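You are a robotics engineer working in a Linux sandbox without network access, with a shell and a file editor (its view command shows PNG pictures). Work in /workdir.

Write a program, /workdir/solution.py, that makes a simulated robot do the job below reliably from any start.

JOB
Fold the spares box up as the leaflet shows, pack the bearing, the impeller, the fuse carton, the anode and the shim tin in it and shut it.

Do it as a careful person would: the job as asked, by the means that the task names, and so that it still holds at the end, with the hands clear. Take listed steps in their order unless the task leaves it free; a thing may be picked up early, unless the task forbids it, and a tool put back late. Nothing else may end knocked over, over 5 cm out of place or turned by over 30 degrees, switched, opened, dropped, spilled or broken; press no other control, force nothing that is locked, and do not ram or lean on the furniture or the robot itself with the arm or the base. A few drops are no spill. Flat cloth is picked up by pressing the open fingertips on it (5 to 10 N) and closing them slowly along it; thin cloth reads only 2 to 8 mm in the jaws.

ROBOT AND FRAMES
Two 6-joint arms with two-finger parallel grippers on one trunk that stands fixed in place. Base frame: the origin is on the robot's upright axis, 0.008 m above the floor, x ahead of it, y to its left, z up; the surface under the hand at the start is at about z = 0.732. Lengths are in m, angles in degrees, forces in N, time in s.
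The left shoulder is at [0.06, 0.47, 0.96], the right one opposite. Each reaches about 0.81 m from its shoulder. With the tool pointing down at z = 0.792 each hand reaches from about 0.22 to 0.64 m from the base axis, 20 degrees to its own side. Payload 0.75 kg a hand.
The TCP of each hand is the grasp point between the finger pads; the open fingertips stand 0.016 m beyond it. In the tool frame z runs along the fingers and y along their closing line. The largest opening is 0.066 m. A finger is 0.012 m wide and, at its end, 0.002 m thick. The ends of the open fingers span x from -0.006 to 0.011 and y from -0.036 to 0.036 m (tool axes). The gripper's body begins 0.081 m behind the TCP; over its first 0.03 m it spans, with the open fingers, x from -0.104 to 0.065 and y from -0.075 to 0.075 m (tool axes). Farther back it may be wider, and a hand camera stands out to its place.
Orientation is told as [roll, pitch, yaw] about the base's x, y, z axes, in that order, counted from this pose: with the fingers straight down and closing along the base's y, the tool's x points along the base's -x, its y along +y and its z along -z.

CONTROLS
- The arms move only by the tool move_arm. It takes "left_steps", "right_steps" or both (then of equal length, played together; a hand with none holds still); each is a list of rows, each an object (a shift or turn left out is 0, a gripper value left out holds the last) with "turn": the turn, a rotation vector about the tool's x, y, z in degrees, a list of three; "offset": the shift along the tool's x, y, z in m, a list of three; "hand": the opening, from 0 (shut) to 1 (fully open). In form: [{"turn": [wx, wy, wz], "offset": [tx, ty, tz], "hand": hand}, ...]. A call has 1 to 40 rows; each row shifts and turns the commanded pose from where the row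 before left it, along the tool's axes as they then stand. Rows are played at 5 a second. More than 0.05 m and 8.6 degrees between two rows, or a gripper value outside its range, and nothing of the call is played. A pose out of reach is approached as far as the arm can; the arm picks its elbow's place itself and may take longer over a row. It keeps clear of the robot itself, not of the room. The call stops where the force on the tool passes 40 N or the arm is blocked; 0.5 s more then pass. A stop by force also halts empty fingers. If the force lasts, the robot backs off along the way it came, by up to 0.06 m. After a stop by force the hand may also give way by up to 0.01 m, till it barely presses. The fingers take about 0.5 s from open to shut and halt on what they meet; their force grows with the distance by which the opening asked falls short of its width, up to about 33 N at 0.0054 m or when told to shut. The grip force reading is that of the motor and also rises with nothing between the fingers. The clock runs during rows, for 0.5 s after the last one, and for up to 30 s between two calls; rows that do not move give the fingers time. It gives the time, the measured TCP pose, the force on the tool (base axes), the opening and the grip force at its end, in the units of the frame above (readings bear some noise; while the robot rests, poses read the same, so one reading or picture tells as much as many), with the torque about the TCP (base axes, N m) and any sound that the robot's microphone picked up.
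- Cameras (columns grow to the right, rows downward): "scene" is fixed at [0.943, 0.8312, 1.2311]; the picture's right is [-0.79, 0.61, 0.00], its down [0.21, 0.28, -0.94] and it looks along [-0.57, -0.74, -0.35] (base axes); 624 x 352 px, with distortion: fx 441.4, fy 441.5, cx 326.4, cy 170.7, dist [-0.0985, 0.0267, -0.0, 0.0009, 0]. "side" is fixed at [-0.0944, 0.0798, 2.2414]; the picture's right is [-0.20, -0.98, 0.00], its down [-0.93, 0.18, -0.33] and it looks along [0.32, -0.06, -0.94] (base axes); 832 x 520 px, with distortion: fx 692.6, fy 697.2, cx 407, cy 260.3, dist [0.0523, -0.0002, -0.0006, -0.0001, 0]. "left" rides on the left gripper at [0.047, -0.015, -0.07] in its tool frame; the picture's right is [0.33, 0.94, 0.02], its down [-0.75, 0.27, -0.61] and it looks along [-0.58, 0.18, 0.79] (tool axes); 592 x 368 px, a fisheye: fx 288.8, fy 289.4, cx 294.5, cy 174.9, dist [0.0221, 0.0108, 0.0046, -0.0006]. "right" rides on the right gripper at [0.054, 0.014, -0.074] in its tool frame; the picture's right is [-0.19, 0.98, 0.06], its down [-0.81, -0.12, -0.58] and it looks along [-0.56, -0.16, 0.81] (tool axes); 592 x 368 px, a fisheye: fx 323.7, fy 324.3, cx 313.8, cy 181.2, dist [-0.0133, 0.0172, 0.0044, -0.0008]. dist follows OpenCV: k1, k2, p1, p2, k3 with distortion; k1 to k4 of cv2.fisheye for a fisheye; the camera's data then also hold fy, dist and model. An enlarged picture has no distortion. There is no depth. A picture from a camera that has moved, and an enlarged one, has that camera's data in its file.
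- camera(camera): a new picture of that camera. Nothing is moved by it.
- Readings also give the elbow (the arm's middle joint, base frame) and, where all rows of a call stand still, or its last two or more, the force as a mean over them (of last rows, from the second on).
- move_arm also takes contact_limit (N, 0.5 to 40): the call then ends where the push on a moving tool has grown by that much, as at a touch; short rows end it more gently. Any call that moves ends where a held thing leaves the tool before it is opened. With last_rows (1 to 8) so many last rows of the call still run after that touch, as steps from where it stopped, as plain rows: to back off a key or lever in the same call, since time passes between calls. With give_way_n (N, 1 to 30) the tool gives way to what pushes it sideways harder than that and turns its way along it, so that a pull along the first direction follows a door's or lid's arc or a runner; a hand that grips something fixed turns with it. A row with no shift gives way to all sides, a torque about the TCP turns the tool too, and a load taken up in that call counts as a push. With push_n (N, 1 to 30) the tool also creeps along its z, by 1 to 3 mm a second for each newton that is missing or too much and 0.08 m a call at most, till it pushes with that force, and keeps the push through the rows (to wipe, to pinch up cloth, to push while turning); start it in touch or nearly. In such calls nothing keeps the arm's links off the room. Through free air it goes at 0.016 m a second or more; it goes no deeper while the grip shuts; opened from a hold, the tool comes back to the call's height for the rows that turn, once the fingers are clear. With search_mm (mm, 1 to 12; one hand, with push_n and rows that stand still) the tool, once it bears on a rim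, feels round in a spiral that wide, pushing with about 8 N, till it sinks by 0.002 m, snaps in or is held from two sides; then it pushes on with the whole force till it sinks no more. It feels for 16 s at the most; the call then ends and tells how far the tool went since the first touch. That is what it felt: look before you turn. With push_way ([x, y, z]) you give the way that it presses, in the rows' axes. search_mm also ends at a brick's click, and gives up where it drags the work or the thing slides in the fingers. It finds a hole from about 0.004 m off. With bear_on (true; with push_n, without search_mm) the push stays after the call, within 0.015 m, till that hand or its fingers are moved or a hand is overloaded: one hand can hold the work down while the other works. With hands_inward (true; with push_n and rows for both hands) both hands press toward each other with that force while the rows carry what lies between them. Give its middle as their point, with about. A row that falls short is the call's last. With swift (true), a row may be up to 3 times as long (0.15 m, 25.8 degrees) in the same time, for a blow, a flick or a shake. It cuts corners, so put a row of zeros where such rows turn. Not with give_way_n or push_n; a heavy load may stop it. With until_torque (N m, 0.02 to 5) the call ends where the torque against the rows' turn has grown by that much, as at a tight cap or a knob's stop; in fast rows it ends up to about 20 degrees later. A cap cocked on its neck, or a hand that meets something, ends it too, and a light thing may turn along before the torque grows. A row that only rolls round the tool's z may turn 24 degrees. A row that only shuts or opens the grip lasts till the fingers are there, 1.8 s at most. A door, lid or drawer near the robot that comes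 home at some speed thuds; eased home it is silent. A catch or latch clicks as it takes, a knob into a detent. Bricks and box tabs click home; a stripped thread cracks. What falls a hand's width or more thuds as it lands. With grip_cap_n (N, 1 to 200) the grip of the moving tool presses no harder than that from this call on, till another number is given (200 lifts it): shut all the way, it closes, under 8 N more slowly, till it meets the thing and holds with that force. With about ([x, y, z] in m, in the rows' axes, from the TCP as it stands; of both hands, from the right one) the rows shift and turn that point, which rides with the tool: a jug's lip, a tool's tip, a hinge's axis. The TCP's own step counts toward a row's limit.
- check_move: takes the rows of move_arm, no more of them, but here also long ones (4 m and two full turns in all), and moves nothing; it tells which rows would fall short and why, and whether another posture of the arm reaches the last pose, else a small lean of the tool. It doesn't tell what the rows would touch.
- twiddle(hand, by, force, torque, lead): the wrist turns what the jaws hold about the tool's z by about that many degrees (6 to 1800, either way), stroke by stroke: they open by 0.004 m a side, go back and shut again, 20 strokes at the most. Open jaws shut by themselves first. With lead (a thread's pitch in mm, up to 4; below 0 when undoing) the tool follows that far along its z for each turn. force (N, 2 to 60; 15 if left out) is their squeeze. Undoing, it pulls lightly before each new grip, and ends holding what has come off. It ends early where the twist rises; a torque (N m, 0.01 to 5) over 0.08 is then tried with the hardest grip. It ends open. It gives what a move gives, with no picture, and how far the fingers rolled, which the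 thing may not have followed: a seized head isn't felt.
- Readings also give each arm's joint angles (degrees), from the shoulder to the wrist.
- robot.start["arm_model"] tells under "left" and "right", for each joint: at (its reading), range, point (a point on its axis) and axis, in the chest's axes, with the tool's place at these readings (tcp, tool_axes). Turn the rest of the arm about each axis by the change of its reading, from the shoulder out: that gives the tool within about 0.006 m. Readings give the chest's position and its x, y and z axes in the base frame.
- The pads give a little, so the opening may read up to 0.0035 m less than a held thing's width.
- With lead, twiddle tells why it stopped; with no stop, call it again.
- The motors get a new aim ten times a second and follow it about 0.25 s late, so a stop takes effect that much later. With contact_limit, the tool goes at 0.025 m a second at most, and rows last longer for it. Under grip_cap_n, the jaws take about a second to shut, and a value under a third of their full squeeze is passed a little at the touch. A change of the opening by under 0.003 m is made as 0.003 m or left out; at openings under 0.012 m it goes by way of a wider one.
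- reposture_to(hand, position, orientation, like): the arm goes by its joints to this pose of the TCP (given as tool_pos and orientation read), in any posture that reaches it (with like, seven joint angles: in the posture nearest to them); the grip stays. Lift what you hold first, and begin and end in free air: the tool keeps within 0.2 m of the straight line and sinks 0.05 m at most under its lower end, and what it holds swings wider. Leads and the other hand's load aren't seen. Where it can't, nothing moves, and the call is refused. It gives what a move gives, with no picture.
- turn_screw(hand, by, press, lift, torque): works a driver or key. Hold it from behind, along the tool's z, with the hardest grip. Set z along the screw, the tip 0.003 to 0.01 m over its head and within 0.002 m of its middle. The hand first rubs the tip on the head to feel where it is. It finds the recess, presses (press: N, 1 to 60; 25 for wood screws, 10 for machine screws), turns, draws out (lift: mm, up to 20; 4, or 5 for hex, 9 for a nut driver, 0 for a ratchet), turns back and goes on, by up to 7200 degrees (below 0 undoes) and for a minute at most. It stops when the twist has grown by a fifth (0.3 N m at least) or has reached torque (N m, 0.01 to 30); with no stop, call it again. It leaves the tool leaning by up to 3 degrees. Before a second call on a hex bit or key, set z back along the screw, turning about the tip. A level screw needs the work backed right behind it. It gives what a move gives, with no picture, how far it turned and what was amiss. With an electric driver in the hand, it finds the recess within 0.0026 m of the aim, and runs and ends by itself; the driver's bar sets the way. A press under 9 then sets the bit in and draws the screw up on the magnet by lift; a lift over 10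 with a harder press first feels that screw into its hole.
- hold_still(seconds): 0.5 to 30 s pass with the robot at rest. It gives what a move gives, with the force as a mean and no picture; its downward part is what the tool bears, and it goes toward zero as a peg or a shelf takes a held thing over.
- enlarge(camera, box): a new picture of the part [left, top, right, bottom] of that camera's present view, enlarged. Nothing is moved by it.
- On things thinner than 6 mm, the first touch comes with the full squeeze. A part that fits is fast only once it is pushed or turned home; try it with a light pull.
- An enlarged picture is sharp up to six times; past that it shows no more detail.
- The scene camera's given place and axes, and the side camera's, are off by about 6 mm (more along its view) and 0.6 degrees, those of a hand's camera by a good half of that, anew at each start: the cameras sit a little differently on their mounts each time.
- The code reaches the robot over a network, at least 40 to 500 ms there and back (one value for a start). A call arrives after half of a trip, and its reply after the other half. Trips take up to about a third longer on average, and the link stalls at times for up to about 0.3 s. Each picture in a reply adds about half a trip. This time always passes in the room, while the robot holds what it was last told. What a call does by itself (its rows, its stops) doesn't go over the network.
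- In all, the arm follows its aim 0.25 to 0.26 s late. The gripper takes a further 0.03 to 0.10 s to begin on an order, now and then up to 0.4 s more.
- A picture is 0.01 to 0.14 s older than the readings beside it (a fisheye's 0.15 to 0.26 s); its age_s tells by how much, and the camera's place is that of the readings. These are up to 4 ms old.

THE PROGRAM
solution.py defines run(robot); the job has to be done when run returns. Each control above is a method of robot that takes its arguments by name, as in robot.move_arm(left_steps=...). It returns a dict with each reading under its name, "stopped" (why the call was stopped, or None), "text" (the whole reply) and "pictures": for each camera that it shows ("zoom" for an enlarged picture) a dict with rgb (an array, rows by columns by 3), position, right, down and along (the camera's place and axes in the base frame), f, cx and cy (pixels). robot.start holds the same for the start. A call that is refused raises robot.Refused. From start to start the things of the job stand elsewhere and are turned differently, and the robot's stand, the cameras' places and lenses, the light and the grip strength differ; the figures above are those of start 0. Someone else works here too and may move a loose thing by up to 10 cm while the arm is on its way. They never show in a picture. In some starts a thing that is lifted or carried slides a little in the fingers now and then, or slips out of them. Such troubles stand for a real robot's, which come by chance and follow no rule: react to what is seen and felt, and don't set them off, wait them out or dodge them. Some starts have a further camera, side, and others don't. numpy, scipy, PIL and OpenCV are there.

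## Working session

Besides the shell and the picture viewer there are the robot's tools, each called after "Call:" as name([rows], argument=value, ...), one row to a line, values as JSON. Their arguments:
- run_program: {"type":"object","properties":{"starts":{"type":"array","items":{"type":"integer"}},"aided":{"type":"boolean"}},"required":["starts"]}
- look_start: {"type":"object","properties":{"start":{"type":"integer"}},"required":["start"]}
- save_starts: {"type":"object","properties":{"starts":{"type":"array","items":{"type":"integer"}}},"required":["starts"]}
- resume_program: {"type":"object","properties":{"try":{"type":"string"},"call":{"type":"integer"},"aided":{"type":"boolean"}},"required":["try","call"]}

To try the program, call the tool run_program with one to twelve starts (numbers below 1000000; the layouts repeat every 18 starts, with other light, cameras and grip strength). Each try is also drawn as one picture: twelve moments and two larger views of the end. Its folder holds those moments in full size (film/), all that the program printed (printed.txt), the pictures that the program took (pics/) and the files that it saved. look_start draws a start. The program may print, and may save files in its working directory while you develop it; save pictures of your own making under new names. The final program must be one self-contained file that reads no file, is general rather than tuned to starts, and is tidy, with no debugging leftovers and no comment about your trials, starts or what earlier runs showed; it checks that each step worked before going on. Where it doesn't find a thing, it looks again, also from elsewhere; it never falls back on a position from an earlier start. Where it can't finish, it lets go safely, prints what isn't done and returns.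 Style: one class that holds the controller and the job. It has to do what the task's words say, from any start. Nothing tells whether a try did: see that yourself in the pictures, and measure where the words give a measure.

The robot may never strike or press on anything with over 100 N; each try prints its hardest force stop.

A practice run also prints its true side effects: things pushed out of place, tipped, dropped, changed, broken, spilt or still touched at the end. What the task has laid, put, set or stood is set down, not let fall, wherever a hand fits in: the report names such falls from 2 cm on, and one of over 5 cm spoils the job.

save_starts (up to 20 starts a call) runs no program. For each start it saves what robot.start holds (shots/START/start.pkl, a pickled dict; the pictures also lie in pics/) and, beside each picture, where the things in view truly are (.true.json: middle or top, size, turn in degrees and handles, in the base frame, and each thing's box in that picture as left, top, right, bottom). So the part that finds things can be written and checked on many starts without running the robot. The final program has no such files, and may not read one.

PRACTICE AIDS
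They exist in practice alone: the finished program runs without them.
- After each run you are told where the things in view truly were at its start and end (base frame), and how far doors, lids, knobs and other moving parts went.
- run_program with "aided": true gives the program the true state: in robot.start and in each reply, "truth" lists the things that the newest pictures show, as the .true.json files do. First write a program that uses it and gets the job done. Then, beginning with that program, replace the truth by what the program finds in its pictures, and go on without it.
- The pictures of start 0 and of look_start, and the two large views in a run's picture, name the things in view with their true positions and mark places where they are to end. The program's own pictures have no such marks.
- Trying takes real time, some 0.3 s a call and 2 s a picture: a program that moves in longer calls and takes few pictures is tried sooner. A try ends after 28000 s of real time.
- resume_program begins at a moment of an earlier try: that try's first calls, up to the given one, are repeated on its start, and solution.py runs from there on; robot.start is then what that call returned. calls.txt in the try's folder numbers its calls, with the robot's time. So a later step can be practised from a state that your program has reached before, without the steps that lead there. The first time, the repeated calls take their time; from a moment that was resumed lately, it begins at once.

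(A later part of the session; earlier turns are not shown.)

View /workdir/dev/m_side0.png

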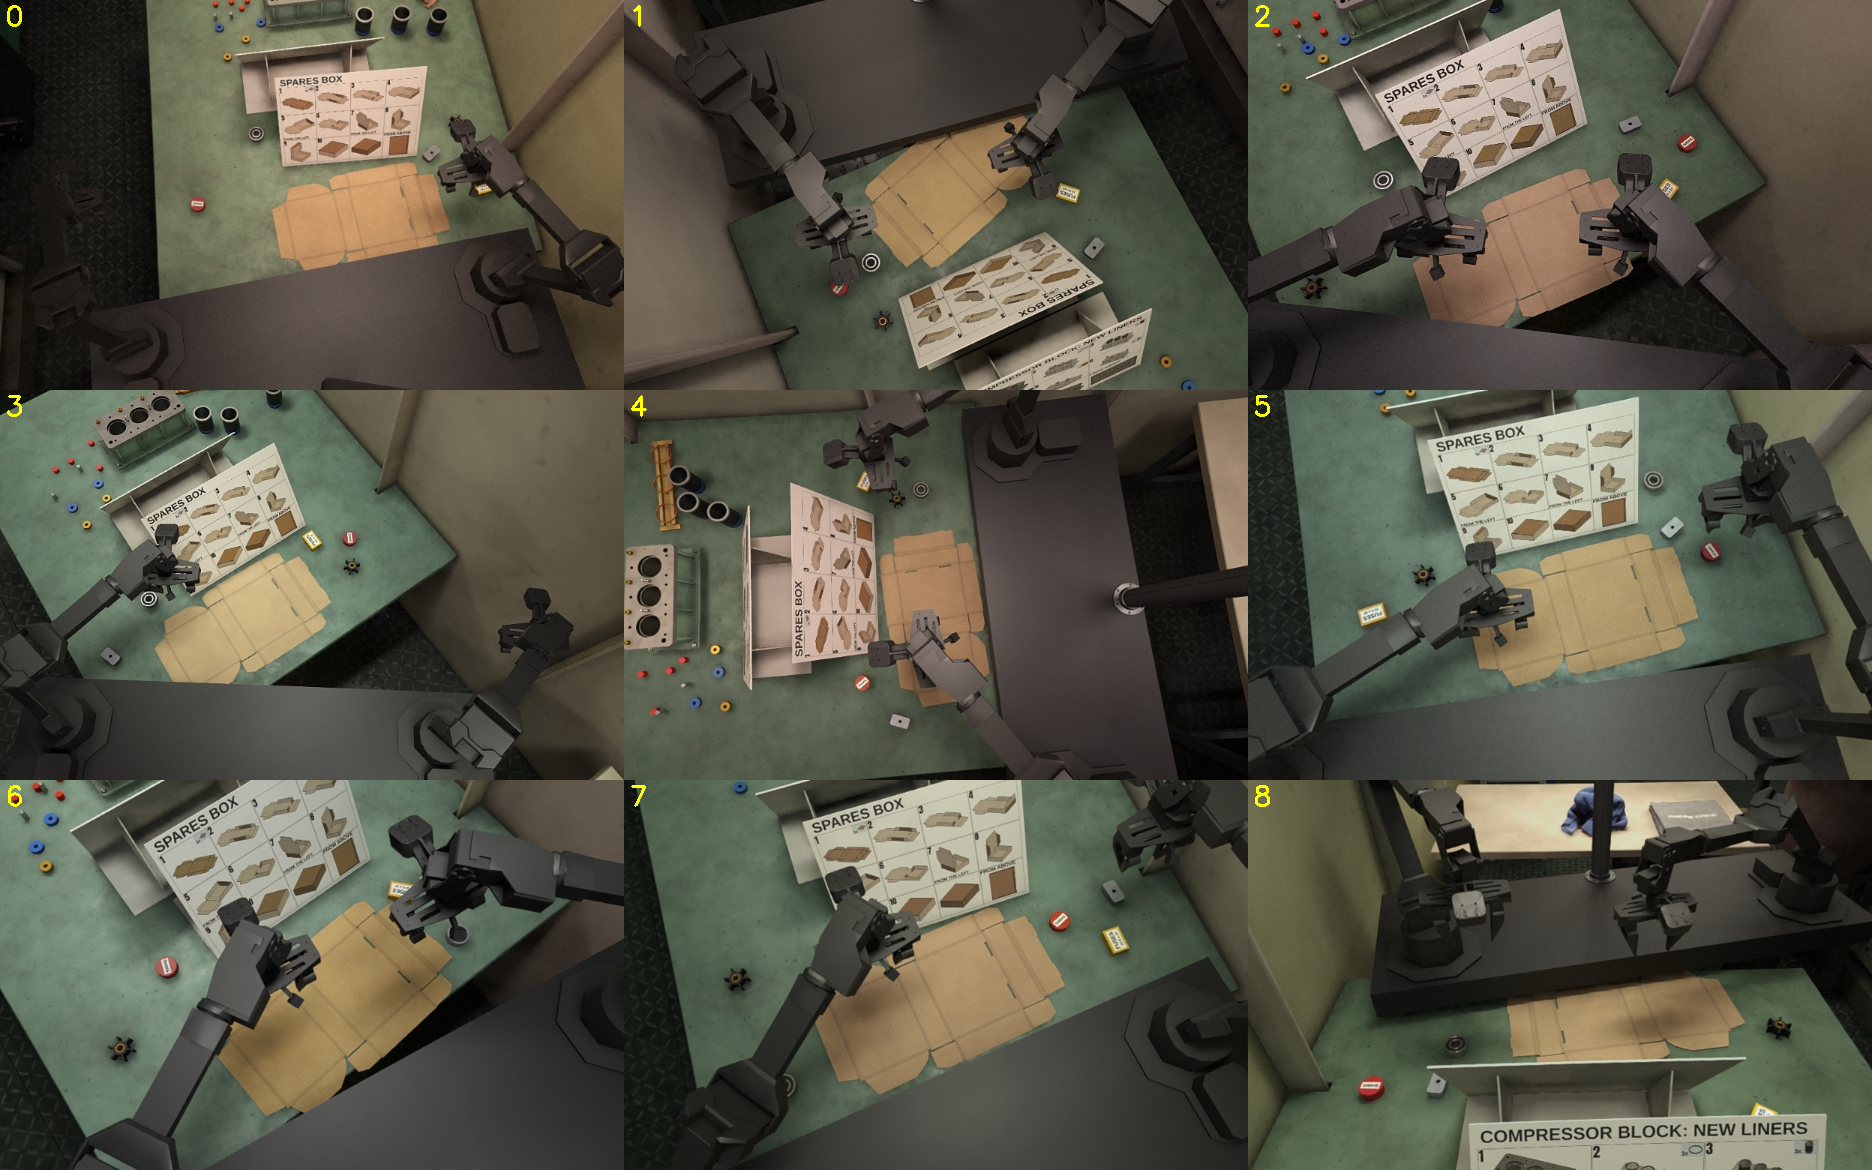

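View /workdir/dev/m_side1.png

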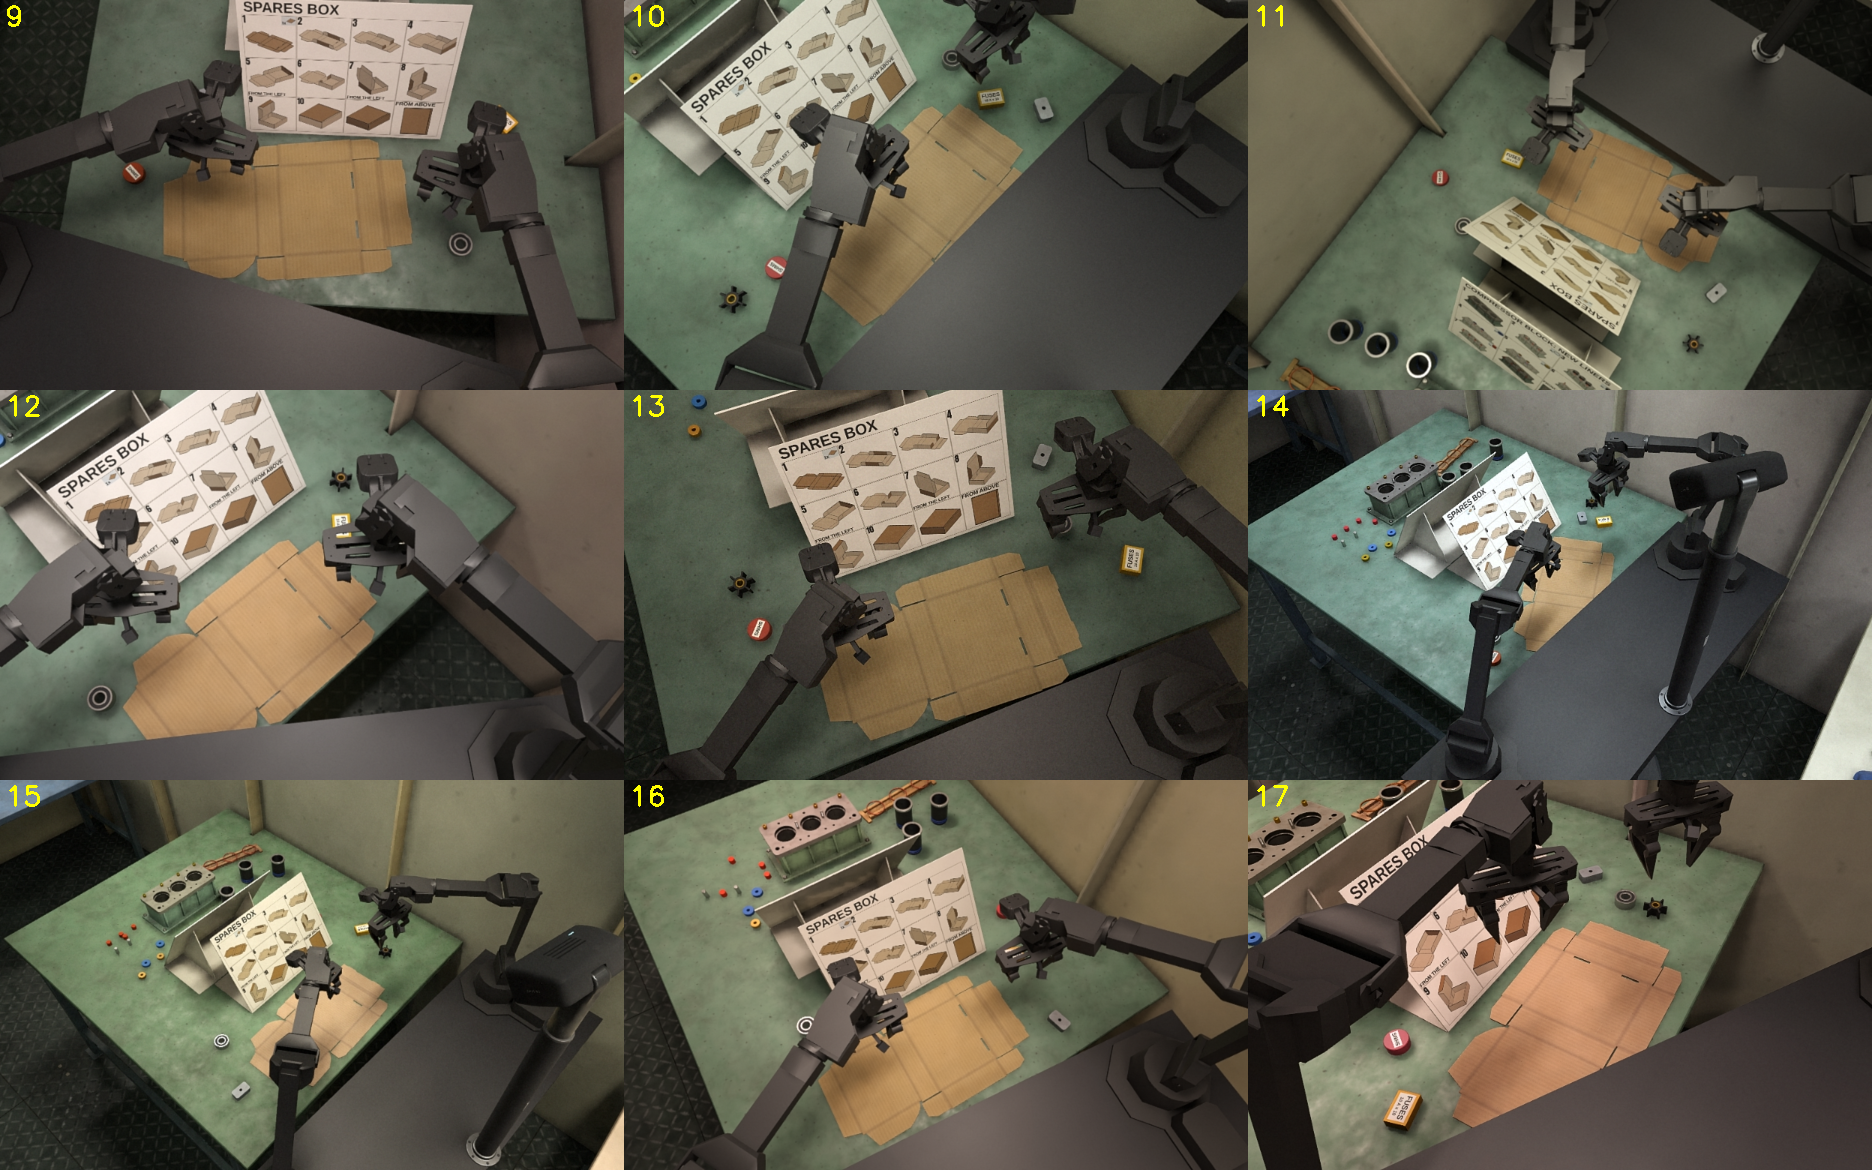

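View /workdir/dev/m_scene0.png

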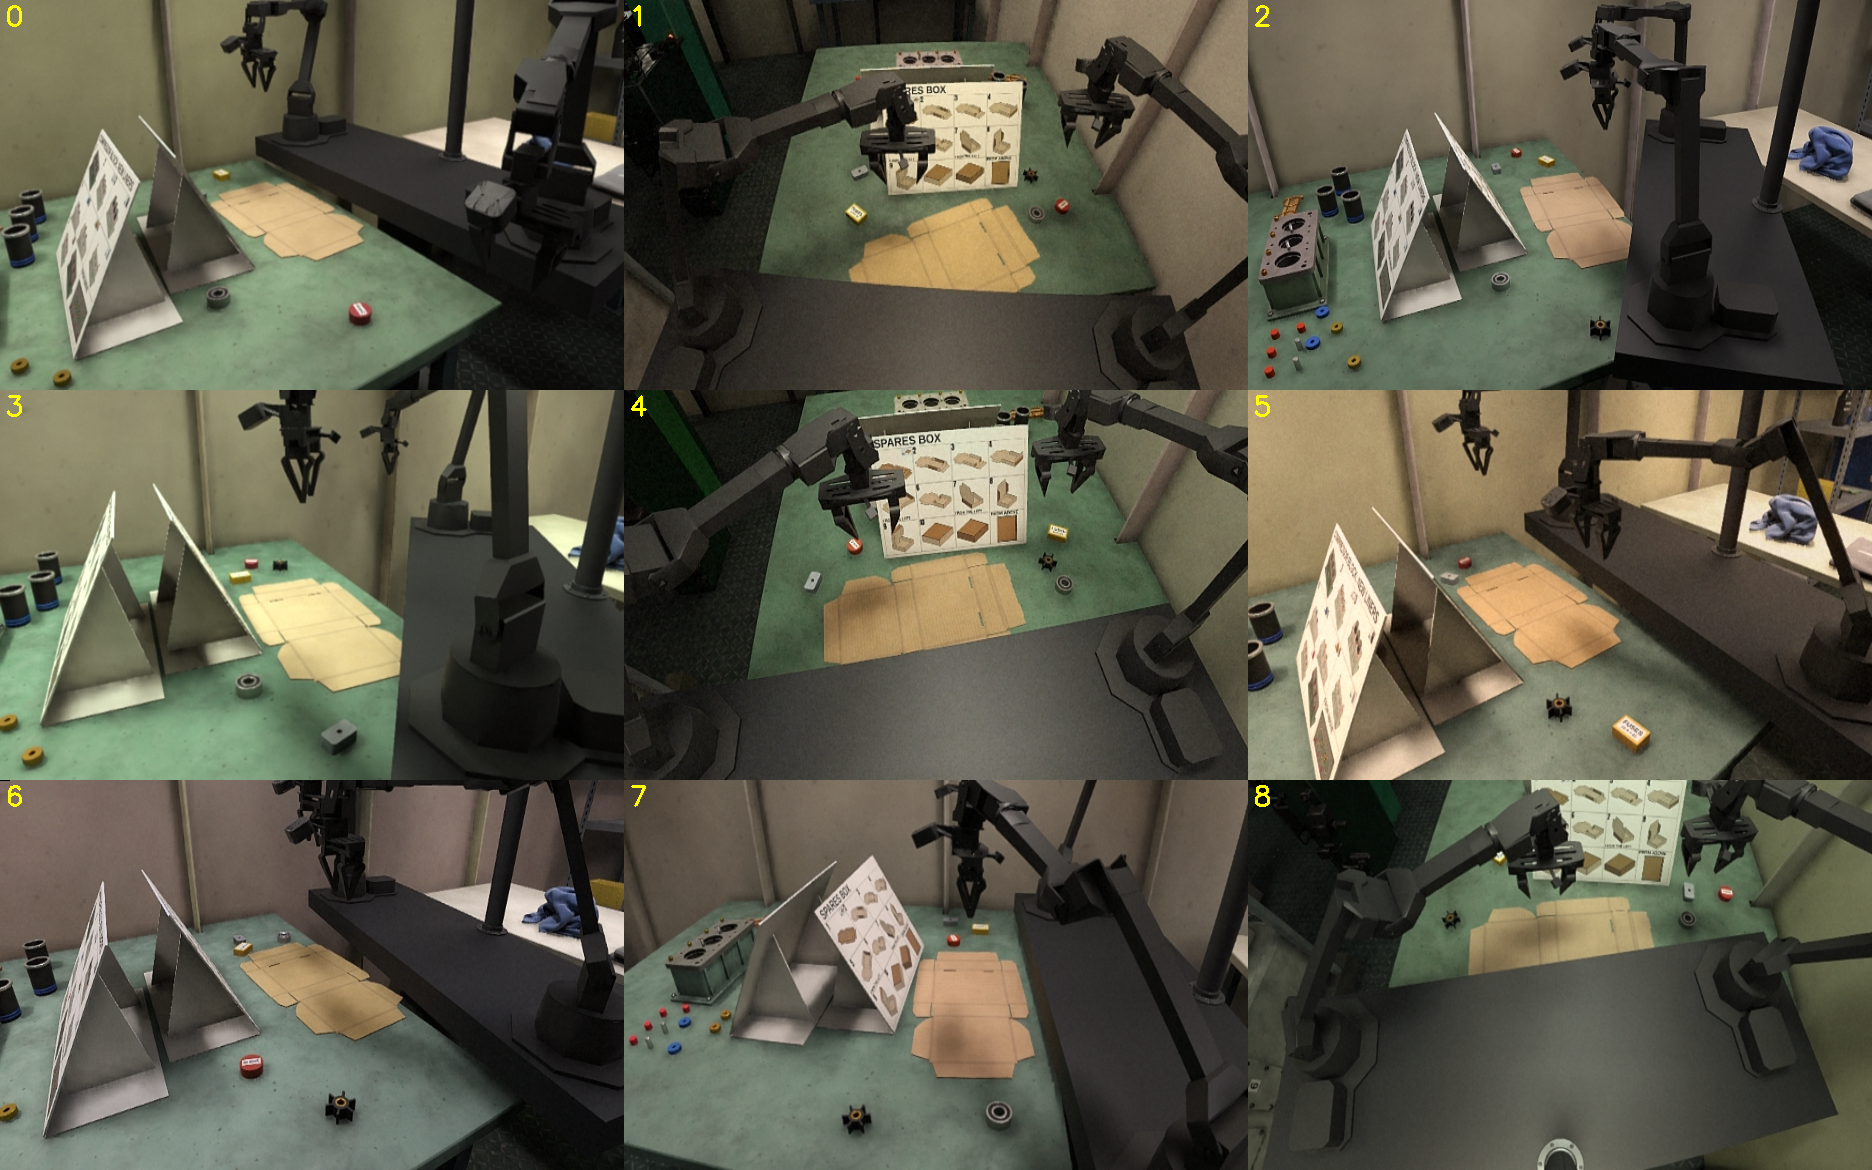

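```bash
cd /workdir; cat > solution.py <<'E'
import numpy as np
from PIL import Image
import json, os, sys
def run(robot):
    print(os.getcwd())
    k=0
    for box in [[320,0,480,100],[470,0,630,100],[320,85,480,185],[470,85,630,185],[200,170,560,395]]:
        r=robot.enlarge(camera='side',box=box)
        p=r['pictures']['zoom']
        print({a:(b.shape if a=='rgb' else b) for a,b in p.items()})
    print(r.keys())
    print(r.get('truth'))
    for j in range(3):
        for i in range(4):
            cx=[357,433,507,582][i]-j*[0,3,7,12][i]; cy=[52,106,158][j]
            r=robot.enlarge(camera='side',box=[cx-52,cy-33,cx+52,cy+33])
    r=robot.move_arm(right_steps=[{"offset":[0,0,-0.01]}])
    print(r['text']); print(r.keys(), r['pictures'].keys())
    print(r.get('truth'))
    r=robot.check_move(right_steps=[{"offset":[-1,0,-0.01]}])
    print(r)
    r=robot.hold_still(seconds=0.5)
    print(r)
E
```

```text
(no output)
```

Call:
run_program(starts=[9], aided=true)

```text
start 9: the program ran to its end; ended at 4 s after 20 calls; force stops 0; side effects: none; picture: runs/002_start9/film.png
truly, at the start (base frame, m): spares box middle [0.381, -0.103, 0.743], turned 21.0 degrees; bearing middle [0.384, -0.399, 0.752], turned 77.0 degrees; spares box inside top [0.38, -0.101, 0.744], turned 21.0 degrees; impeller middle [0.495, -0.364, 0.752], turned 123.0 degrees; fuse carton middle [0.675, -0.428, 0.751], turned -122.0 degrees; anode middle [0.54, 0.221, 0.751], turned 127.0 degrees; shim tin middle [0.339, 0.292, 0.752], turned -120.0 degrees; spares box lid middle [0.308, 0.091, 0.743], turned to 0.0 degrees (shut 90.0, open 0.0); spares box back wall middle [0.343, -0.003, 0.743], turned to -0.0 degrees (shut 90.0, open 0.0); spares box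 inner wall middle [0.438, -0.254, 0.743], turned to -0.0 degrees (shut 90.0, open 0.0); spares box right lid wing middle [0.411, 0.133, 0.743], turned to 0.0 degrees (shut 90.0, open 0.0); spares box wall top middle [0.428, -0.228, 0.743], turned to -0.0 degrees (shut 90.0, open 0.0); spares box left front ear middle [0.305, -0.246, 0.743], turned to -0.0 degrees (shut 90.0, open 0.0); spares box right back ear middle [0.457, 0.039, 0.743], turned to 0.0 degrees (shut 90.0, open 0.0); spares box front wall middle [0.418, -0.202, 0.743], turned to -0.0 degrees (shut 90.0, open 0.0); spares box lid flap middle [0.274, 0.182, 0.743], turned to 0.0 degrees (shut 90.0, open 0.0)
truly, at the end (base frame, m): spares box middle [0.381, -0.103, 0.743], turned 21.0 degrees; bearing middle [0.384, -0.399, 0.752], turned 77.0 degrees; spares box inside top [0.38, -0.101, 0.744], turned 21.0 degrees; impeller middle [0.495, -0.364, 0.752], turned 123.0 degrees; fuse carton middle [0.675, -0.428, 0.751], turned -122.0 degrees; anode middle [0.54, 0.221, 0.751], turned 127.0 degrees; shim tin middle [0.339, 0.292, 0.752], turned -120.0 degrees; spares box lid middle [0.308, 0.091, 0.743], turned to 0.0 degrees (shut 90.0, open 0.0); spares box back wall middle [0.343, -0.003, 0.743], turned to -0.0 degrees (shut 90.0, open 0.0); spares box right lid wing middle [0.411, 0.133, 0.743], turned to 0.0 degrees (shut 90.0, open 0.0); spares box inner wall middle [0.438, -0.254, 0.743], turned to -0.0 degrees (shut 90.0, open 0.0); spares box wall top middle [0.428, -0.228, 0.743], turned to -0.0 degrees (shut 90.0, open 0.0); spares box right back ear middle [0.457, 0.039, 0.743], turned to 0.0 degrees (shut 90.0, open 0.0); spares box left front ear middle [0.305, -0.246, 0.743], turned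 to -0.0 degrees (shut 90.0, open 0.0); spares box front wall middle [0.418, -0.202, 0.743], turned to -0.0 degrees (shut 90.0, open 0.0); spares box lid flap middle [0.274, 0.182, 0.743], turned to 0.0 degrees (shut 90.0, open 0.0)
truly, parts that move: spares box lid turns from 90 (shut) to 0 (open) degrees: 0 at the start, 0 to 0 on the way, 0 at the end; spares box back wall turns from 90 (shut) to 0 (open) degrees: -0 at the start, -0 to -0 on the way, -0 at the end; spares box inner wall turns from 90 (shut) to 0 (open) degrees: -0 at the start, -0 to -0 on the way, -0 at the end; spares box right lid wing turns from 90 (shut) to 0 (open) degrees: 0 at the start, 0 to 0 on the way, 0 at the end; spares box wall top turns from 90 (shut) to 0 (open) degrees: -0 at the start, -0 to -0 on the way, -0 at the end; spares box left front ear turns from 90 (shut) to 0 (open) degrees: -0 at the start, -0 to -0 on the way, -0 at the end; spares box right back ear turns from 90 (shut) to 0 (open) degrees: 0 at the start, 0 to 0 on the way, 0 at the end; spares box front wall turns from 90 (shut) to 0 (open) degrees: -0 at the start, -0 to -0 on the way, -0 at the end
, 'top': [0.38, -0.101, 0.744], 'size': [0.166, 0.126], 'yaw': 21.0}, {'name': 'impeller', 'centre': [0.495, -0.364, 0.752], 'size': [0.052, 0.045, 0.021], 'yaw': 123.0, 'tilt': 0, 'foot_top_z': [0.741, 0.762]}, {'name': 'fuse carton', 'centre': [0.675, -0.428, 0.751], 'size': [0.056, 0.038, 0.02], 'yaw': -122.0, 'tilt': 0, 'foot_top_z': [0.741, 0.761]}, {'name': 'anode', 'centre': [0.54, 0.221, 0.751], 'size': [0.052, 0.03, 0.019], 'yaw': 127.0, 'tilt': 0, 'foot_top_z': [0.741, 0.76]}, {'name': 'shim tin', 'centre': [0.339, 0.292, 0.752], 'size': [0.044, 0.044, 0.02], 'yaw': -120.0, 'tilt': 0, 'foot_top_z': [0.742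, 0.762]}, {'name': 'spares box lid', 'centre': [0.308, 0.091, 0.743], 'moves': 'turns', 'axis': [0.94, 0.35, 0.0], 'pivot': [0.335, 0.019, 0.743], 'now': 0.0, 'shut_open': [90.0, 0.0]}, {'name': 'spares box back wall', 'centre': [0.343, -0.003, 0.743], 'moves': 'turns', 'axis': [0.94, 0.35, 0.0], 'pivot': [0.352, -0.026, 0.743], 'now': -0.0, 'shut_open': [90.0, 0.0]}, {'name': 'spares box right lid wing', 'centre': [0.411, 0.133, 0.743], 'handles': [[0.42, 0.149, 0.743]], 'moves': 'turns', 'axis': [0.35, -0.94, 0.0], 'pivot': [0.394, 0.124, 0.743], 'now': 0.0, 'shut_open': [90.0, 0.0]}, {'name': 'spares box inner wall', 'centre': [0.438, -0.254, 0.743], 'handles': [[0.443, -0.269, 0.743]], 'moves': 'turns', 'axis': [-0.94, -0.35, 0.0], 'pivot': [0.429, -0.231, 0.743], 'now': -0.0, 'shut_open': [90.0, 0.0]}, {'name': 'spares box wall top', 'centre': [0.428, -0.228, 0.743], 'moves': 'turns', 'axis': [-0.94, -0.35, 0.0], 'pivot': [0.427, -0.225, 0.743], 'now': -0.0, 'shut_open': [90.0, 0.0]}, {'name': 'spares box right back ear', 'centre': [0.457, 0.039, 0.743], 'handles': [[0.446, 0.057, 0.743]], 'moves': 'turns', 'axis': [0.94, 0.35, 0.0], 'pivot': [0.467, 0.013, 0.743], 'now': 0.0, 'shut_open': [90.0, 0.0]}, {'name': 'spares box left front ear', 'centre': [0.305, -0.246, 0.743], 'handles': [[0.323, -0.264, 0.743]], 'moves': 'turns', 'axis': [-0.94, -0.35, 0.0], 'pivot': [0.294, -0.219, 0.743], 'now': -0.0, 'shut_open': [90.0, 0.0]}, {'name': 'spares box front wall', 'centre': [0.418, -0.202, 0.743], 'moves': 'turns', 'axis': [-0.94, -0.35, 0.0], 'pivot': [0.41, -0.179, 0.743], 'now': -0.0, 'shut_open': [90.0, 0.0]}, {'name': 'spares box lid flap', 'centre': [0.274, 0.182, 0.743], 'handles': [[0.27, 0.194, 0.743]], 'moves': 'turns', 'axis': [0.94, 0.35, 0.0], 'pivot': [0.281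, 0.163, 0.743], 'now': 0.0, 'shut_open': [90.0, 0.0]}], 'pictures': {}}
```

```bash
cd /workdir; ls -R runs | head -80; cut -c1-900 runs/002_start9/printed.txt; cat runs/002_start9/calls.txt | tail -5
```

```text
runs:
002_start9

runs/002_start9:
calls.txt
film
film.png
pics
printed.txt
solution.py

runs/002_start9/film:
00_0s.png
01_0s.png
02_0s.png
03_0s.png
04_0s.png
05_0s.png
06_4s.png
07_4s.png
08_4s.png
09_4s.png
10_4s.png
11_4s.png

runs/002_start9/pics:
000_left.json
000_left.png
000_right.json
000_right.png
000_scene.json
000_scene.png
000_side.json
000_side.png
001_zoom.json
001_zoom.png
002_zoom.json
002_zoom.png
003_zoom.json
003_zoom.png
004_zoom.json
004_zoom.png
005_zoom.json
005_zoom.png
006_zoom.json
006_zoom.png
007_zoom.json
007_zoom.png
008_zoom.json
008_zoom.png
009_zoom.json
009_zoom.png
010_zoom.json
010_zoom.png
011_zoom.json
011_zoom.png
012_zoom.json
012_zoom.png
013_zoom.json
013_zoom.png
014_zoom.json
014_zoom.png
015_zoom.json
015_zoom.png
016_zoom.json
016_zoom.png
017_zoom.json
017_zoom.png
/workdir/runs/002_start9
{'position': array([ 0.1212, -0.1651,  1.832 ]), 'right': array([ 0.2865, -0.9581,  0.    ]), 'down': array([-0.9221, -0.2758, -0.2714]), 'along': array([ 0.26  ,  0.0778, -0.9625]), 'f': 3697.4, 'cx': 486.8, 'cy': 1300.6, 'age_s': 0.089, 'rgb': (518, 832, 3)}
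{'position': array([ 0.1212, -0.1651,  1.832 ]), 'right': array([ 0.2865, -0.9581,  0.    ]), 'down': array([-0.9221, -0.2758, -0.2714]), 'along': array([ 0.26  ,  0.0778, -0.9625]), 'f': 3693.0, 'cx': -289.9, 'cy': 1297.7, 'age_s': 0.112, 'rgb': (518, 832, 3)}
{'position': array([ 0.1212, -0.1651,  1.832 ]), 'right': array([ 0.2865, -0.9581,  0.    ]), 'down': array([-0.9221, -0.2758, -0.2714]), 'along': array([ 0.26  ,  0.0778, -0.9625]), 'f': 3689.7, 'cx': 486.6, 'cy': 859.4, 'age_s': 0.09, 'rgb': (518, 832, 3)}
{'position': array([ 0.1212, -0.1651,  1.832 ]), 'right': array([ 0.2865, -0.9581,  0.    ]), 'down': array([-0.9221, -0.2758, -0.2714]), 'along': array([ 0.26  ,  0.0778, -0.9625]), 'f': 3683.7, 'cx': -289.4, 'cy': 857.8, 'age_s': 0.113, 'rgb': (518, 832, 3)}
{'position': array([ 0.1212, -0.1651,  1.832 ]), 'right': array([ 0.2865, -0.9581,  0.    ]), 'down': array([-0.9221, -0.2758, -0.2714]), 'along': array([ 0.26  ,  0.0778, -0.9625]), 'f': 1637.9, 'cx': 493.1, 'cy': 186.1, 'age_s': 0.113, 'rgb': (518, 832, 3)}
dict_keys(['stopped', 'text', '2.31 times; it has an f, cx and cy of its own', 'truth', 'pictures'])
[{'name': 'spares box', 'centre': [0.381, -0.103, 0.743], 'size': [0.193, 0.163, 0.003], 'yaw': 21.0, 'tilt': 0, 'foot_top_z': [0.741, 0.744]}, {'name': 'bearing', 'centre': [0.384, -0.399, 0.752], 'size': [0.047, 0.047, 0.021], 'yaw': 77.0, 'tilt': 0, 'foot_top_z': [0.741, 0.762]}, {'name': 'spares box inside', 'top': [0.38, -0.101, 0.744], 'size': [0.166, 0.126], 'yaw': 21.0}, {'name': 'impeller', 'centre': [0.495, -0.364, 0.752], 'size': [0.052, 0.045, 0.021], 'yaw': 123.0, 'tilt': 0, 'foot_top_z': [0.741, 0.762]}, {'name': 'fuse carton', 'centre': [0.675, -0.428, 0.751], 'size': [0.056, 0.038, 0.02], 'yaw': -122.0, 'tilt': 0, 'foot_top_z': [0.741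, 0.761]}, {'name': 'anode', 'centre': [0.54, 0.221, 0.751], 'size': [0.052, 0.03, 0.019], 'yaw': 127.0, 'tilt': 0, 'foot_top_z': [0.741, 0.76]}, {'name': 'shim tin', 'centre': [0.339, 0.292, 0.752], 'size': [0.044, 0.044, 0.02], 'yaw': -120.
time_s: 2.4
left_tool_pos: [0.3483, 0.0633, 1.0081]
left_orientation: [0.7, 0.5, 0.0]
left_force: [3.5, -3.0, 1.8]
left_wrist_torque: [0.13, 0.01, 0.0]
left_opening: 0.0659
left_grip_force: 0.1
left_joint angles: [54.7, 30.2, 0.0, 56.3, 0.0, 94.4, 54.6]
left_elbow: [0.1769, 0.305, 1.1891]
right_tool_pos: [0.3859, -0.3109, 1.0167]
right_orientation: [-0.8, 0.9, 0.1]
right_force: [-5.7, -2.5, -6.6]
right_wrist_torque: [0.2, -0.29, 0.07]
right_opening: 0.0659
right_grip_force: 0.0
right_joint angles: [26.2, 1.9, 0.0, 96.0, -0.3, 83.2, 26.1]
right_elbow: [0.1221, -0.439, 1.2579]
right joints allow a turn about the tool's z of: [150.0, -200.0]
chest position: [-0.0, -0.0, 0.96]
chest axes: [[1.0, 0.0, 0.0], [0.0, 1.0, 0.0], [0.0, 0.0, 1.0]]
dict_keys(['stopped', 'text', 'time_s', 'left_tool_pos', 'left_orientation', 'left_force', 'left_wrist_torque', 'left_opening', 'left_grip_force', 'left_joint angles', 'left_elbow', 'right_tool_pos', 'right_orientation', 'right_force', 'right_wrist_torque', 'right_opening', 'right_grip_force', 'right_joint angles', 'right_elbow', "right joints allow a turn about the tool's z of", 'chest position', 'chest axes', 'truth', 'pictures']) dict_keys([])
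[{'name': 'spares box', 'centre': [0.381, -0.103, 0.743], 'size': [0.193, 0.163, 0.003], 'yaw': 21.0, 'tilt': 0, 'foot_top_z': [0.741, 0.744]}, {'name': 'bearing', 'centre': [0.384, -0.399, 0.752], 'size': [0.047, 0.047, 0.021], 'yaw': 77.0, 'tilt': 0, 'foot_top_z': [0.741, 0.762]}, {'name': 'spares box inside', 'top': [0.38, -0.101, 0.744], 'size': [0.166, 0.126], 'yaw': 21.0}, {'name': 'impeller', 'centre': [0.495, -0.364, 0.752], 'size': [0.052, 0.045, 0.021], 'yaw': 123.0, 'tilt': 0, 'foot_top_z': [0.741, 0.762]}, {'name': 'fuse carton', 'centre': [0.675, -0.428, 0.751], 'size': [0.056, 0.038, 0.02], 'yaw': -122.0, 'tilt': 0, 'foot_top_z': [0.741, 0.761]}, {'name': 'anode', 'centre': [0.54, 0.221, 0.751], 'size': [0.052, 0.03, 0.019], 'yaw': 127.0, 'tilt': 0, 'foot_top_z': [0.741, 0.76]}, {'name': 'shim tin', 'centre': [0.339, 0.292, 0.752], 'size': [0.044, 0.044, 0.02], 'yaw': -120.
{'stopped': None, 'text': 'right hand would fall short: row 1 (row 1: the arm is stretched; short by 0.807 m and 0.0 degrees; no clear posture reaches the last pose from here)', 'right hand would fall short': 'row 1 (row 1: the arm is stretched; short by 0.807 m and 0.0 degrees; no clear posture reaches the last pose from here)', 'truth': [{'name': 'spares box', 'centre': [0.381, -0.103, 0.743], 'size': [0.193, 0.163, 0.003], 'yaw': 21.0, 'tilt': 0, 'foot_top_z': [0.741, 0.744]}, {'name': 'bearing', 'centre': [0.384, -0.399, 0.752], 'size': [0.047, 0.047, 0.021], 'yaw': 77.0, 'tilt': 0, 'foot_top_z': [0.741, 0.762]}, {'name': 'spares box inside', 'top': [0.38, -0.101, 0.744], 'size': [0.166, 0.126], 'yaw': 21.0}, {'name': 'impeller', 'centre': [0.495, -0.364, 0.752], 'size': [0.052, 0.045, 0.021], 'yaw': 123.0, 'tilt': 0, 'foot_top_z': [0.741, 0.762]}, {'name': 'fuse carton', 'centre': [
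{'stopped': None, 'text': 'time_s: 3.5\nleft_tool_pos: [0.3483, 0.0633, 1.0081]\nleft_orientation: [0.7, 0.5, 0.0]\nleft_force: [2.8, -3.7, 2.4]\nleft_mean force: [2.66, -4.25, 2.31]\nleft_wrist_torque: [0.14, -0.03, -0.01]\nleft_opening: 0.0659\nleft_grip_force: 0.1\nleft_joint angles: [54.7, 30.2, 0.0, 56.3, 0.0, 94.4, 54.6]\nleft_elbow: [0.1769, 0.305, 1.1891]\nright_tool_pos: [0.3858, -0.3109, 1.0167]\nright_orientation: [-0.8, 0.9, 0.1]\nright_force: [-5.3, -2.2, -6.4]\nright_mean force: [-5.42, -2.27, -6.64]\nright_wrist_torque: [0.05, -0.4, 0.01]\nright_opening: 0.0659\nright_grip_force: 0.1\nright_joint angles: [26.2, 1.9, 0.0, 96.0, -0.3, 83.2, 26.1]\nright_elbow: [0.1221, -0.439, 1.2579]\nchest position: [-0.0, -0.0, 0.96]\nchest axes: [[1.0, 0.0, 0.0], [0.0, 1.0, 0.0], [0.0, 0.0, 1.0]]', 'time_s': 3.5, 'left_tool_pos': [0.3483, 0.0633, 1.0081], 'left_orientation': [0.7, 0.5, 0
16 1.5 s enlarge
17 1.6 s enlarge
18 2.4 s move_arm
19 2.5 s check_move
20 3.5 s hold_still
```

```bash
cd /workdir; python3 -c "
from PIL import Image
import numpy as np
ims=[np.array(Image.open(f'runs/002_start9/pics/{k:03d}_zoom.png').convert('RGB'))[:,90:742] for k in range(6,18)]
h=min(i.shape[0] for i in ims)
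ims=[i[:h] for i in ims]
Image.fromarray(np.vstack([np.hstack(ims[0:3]),np.hstack(ims[3:6])])).save('dev/l1.png')
Image.fromarray(np.vstack([np.hstack(ims[6:9]),np.hstack(ims[9:12])])).save('dev/l2.png')
"
```

```text
(no output)
```

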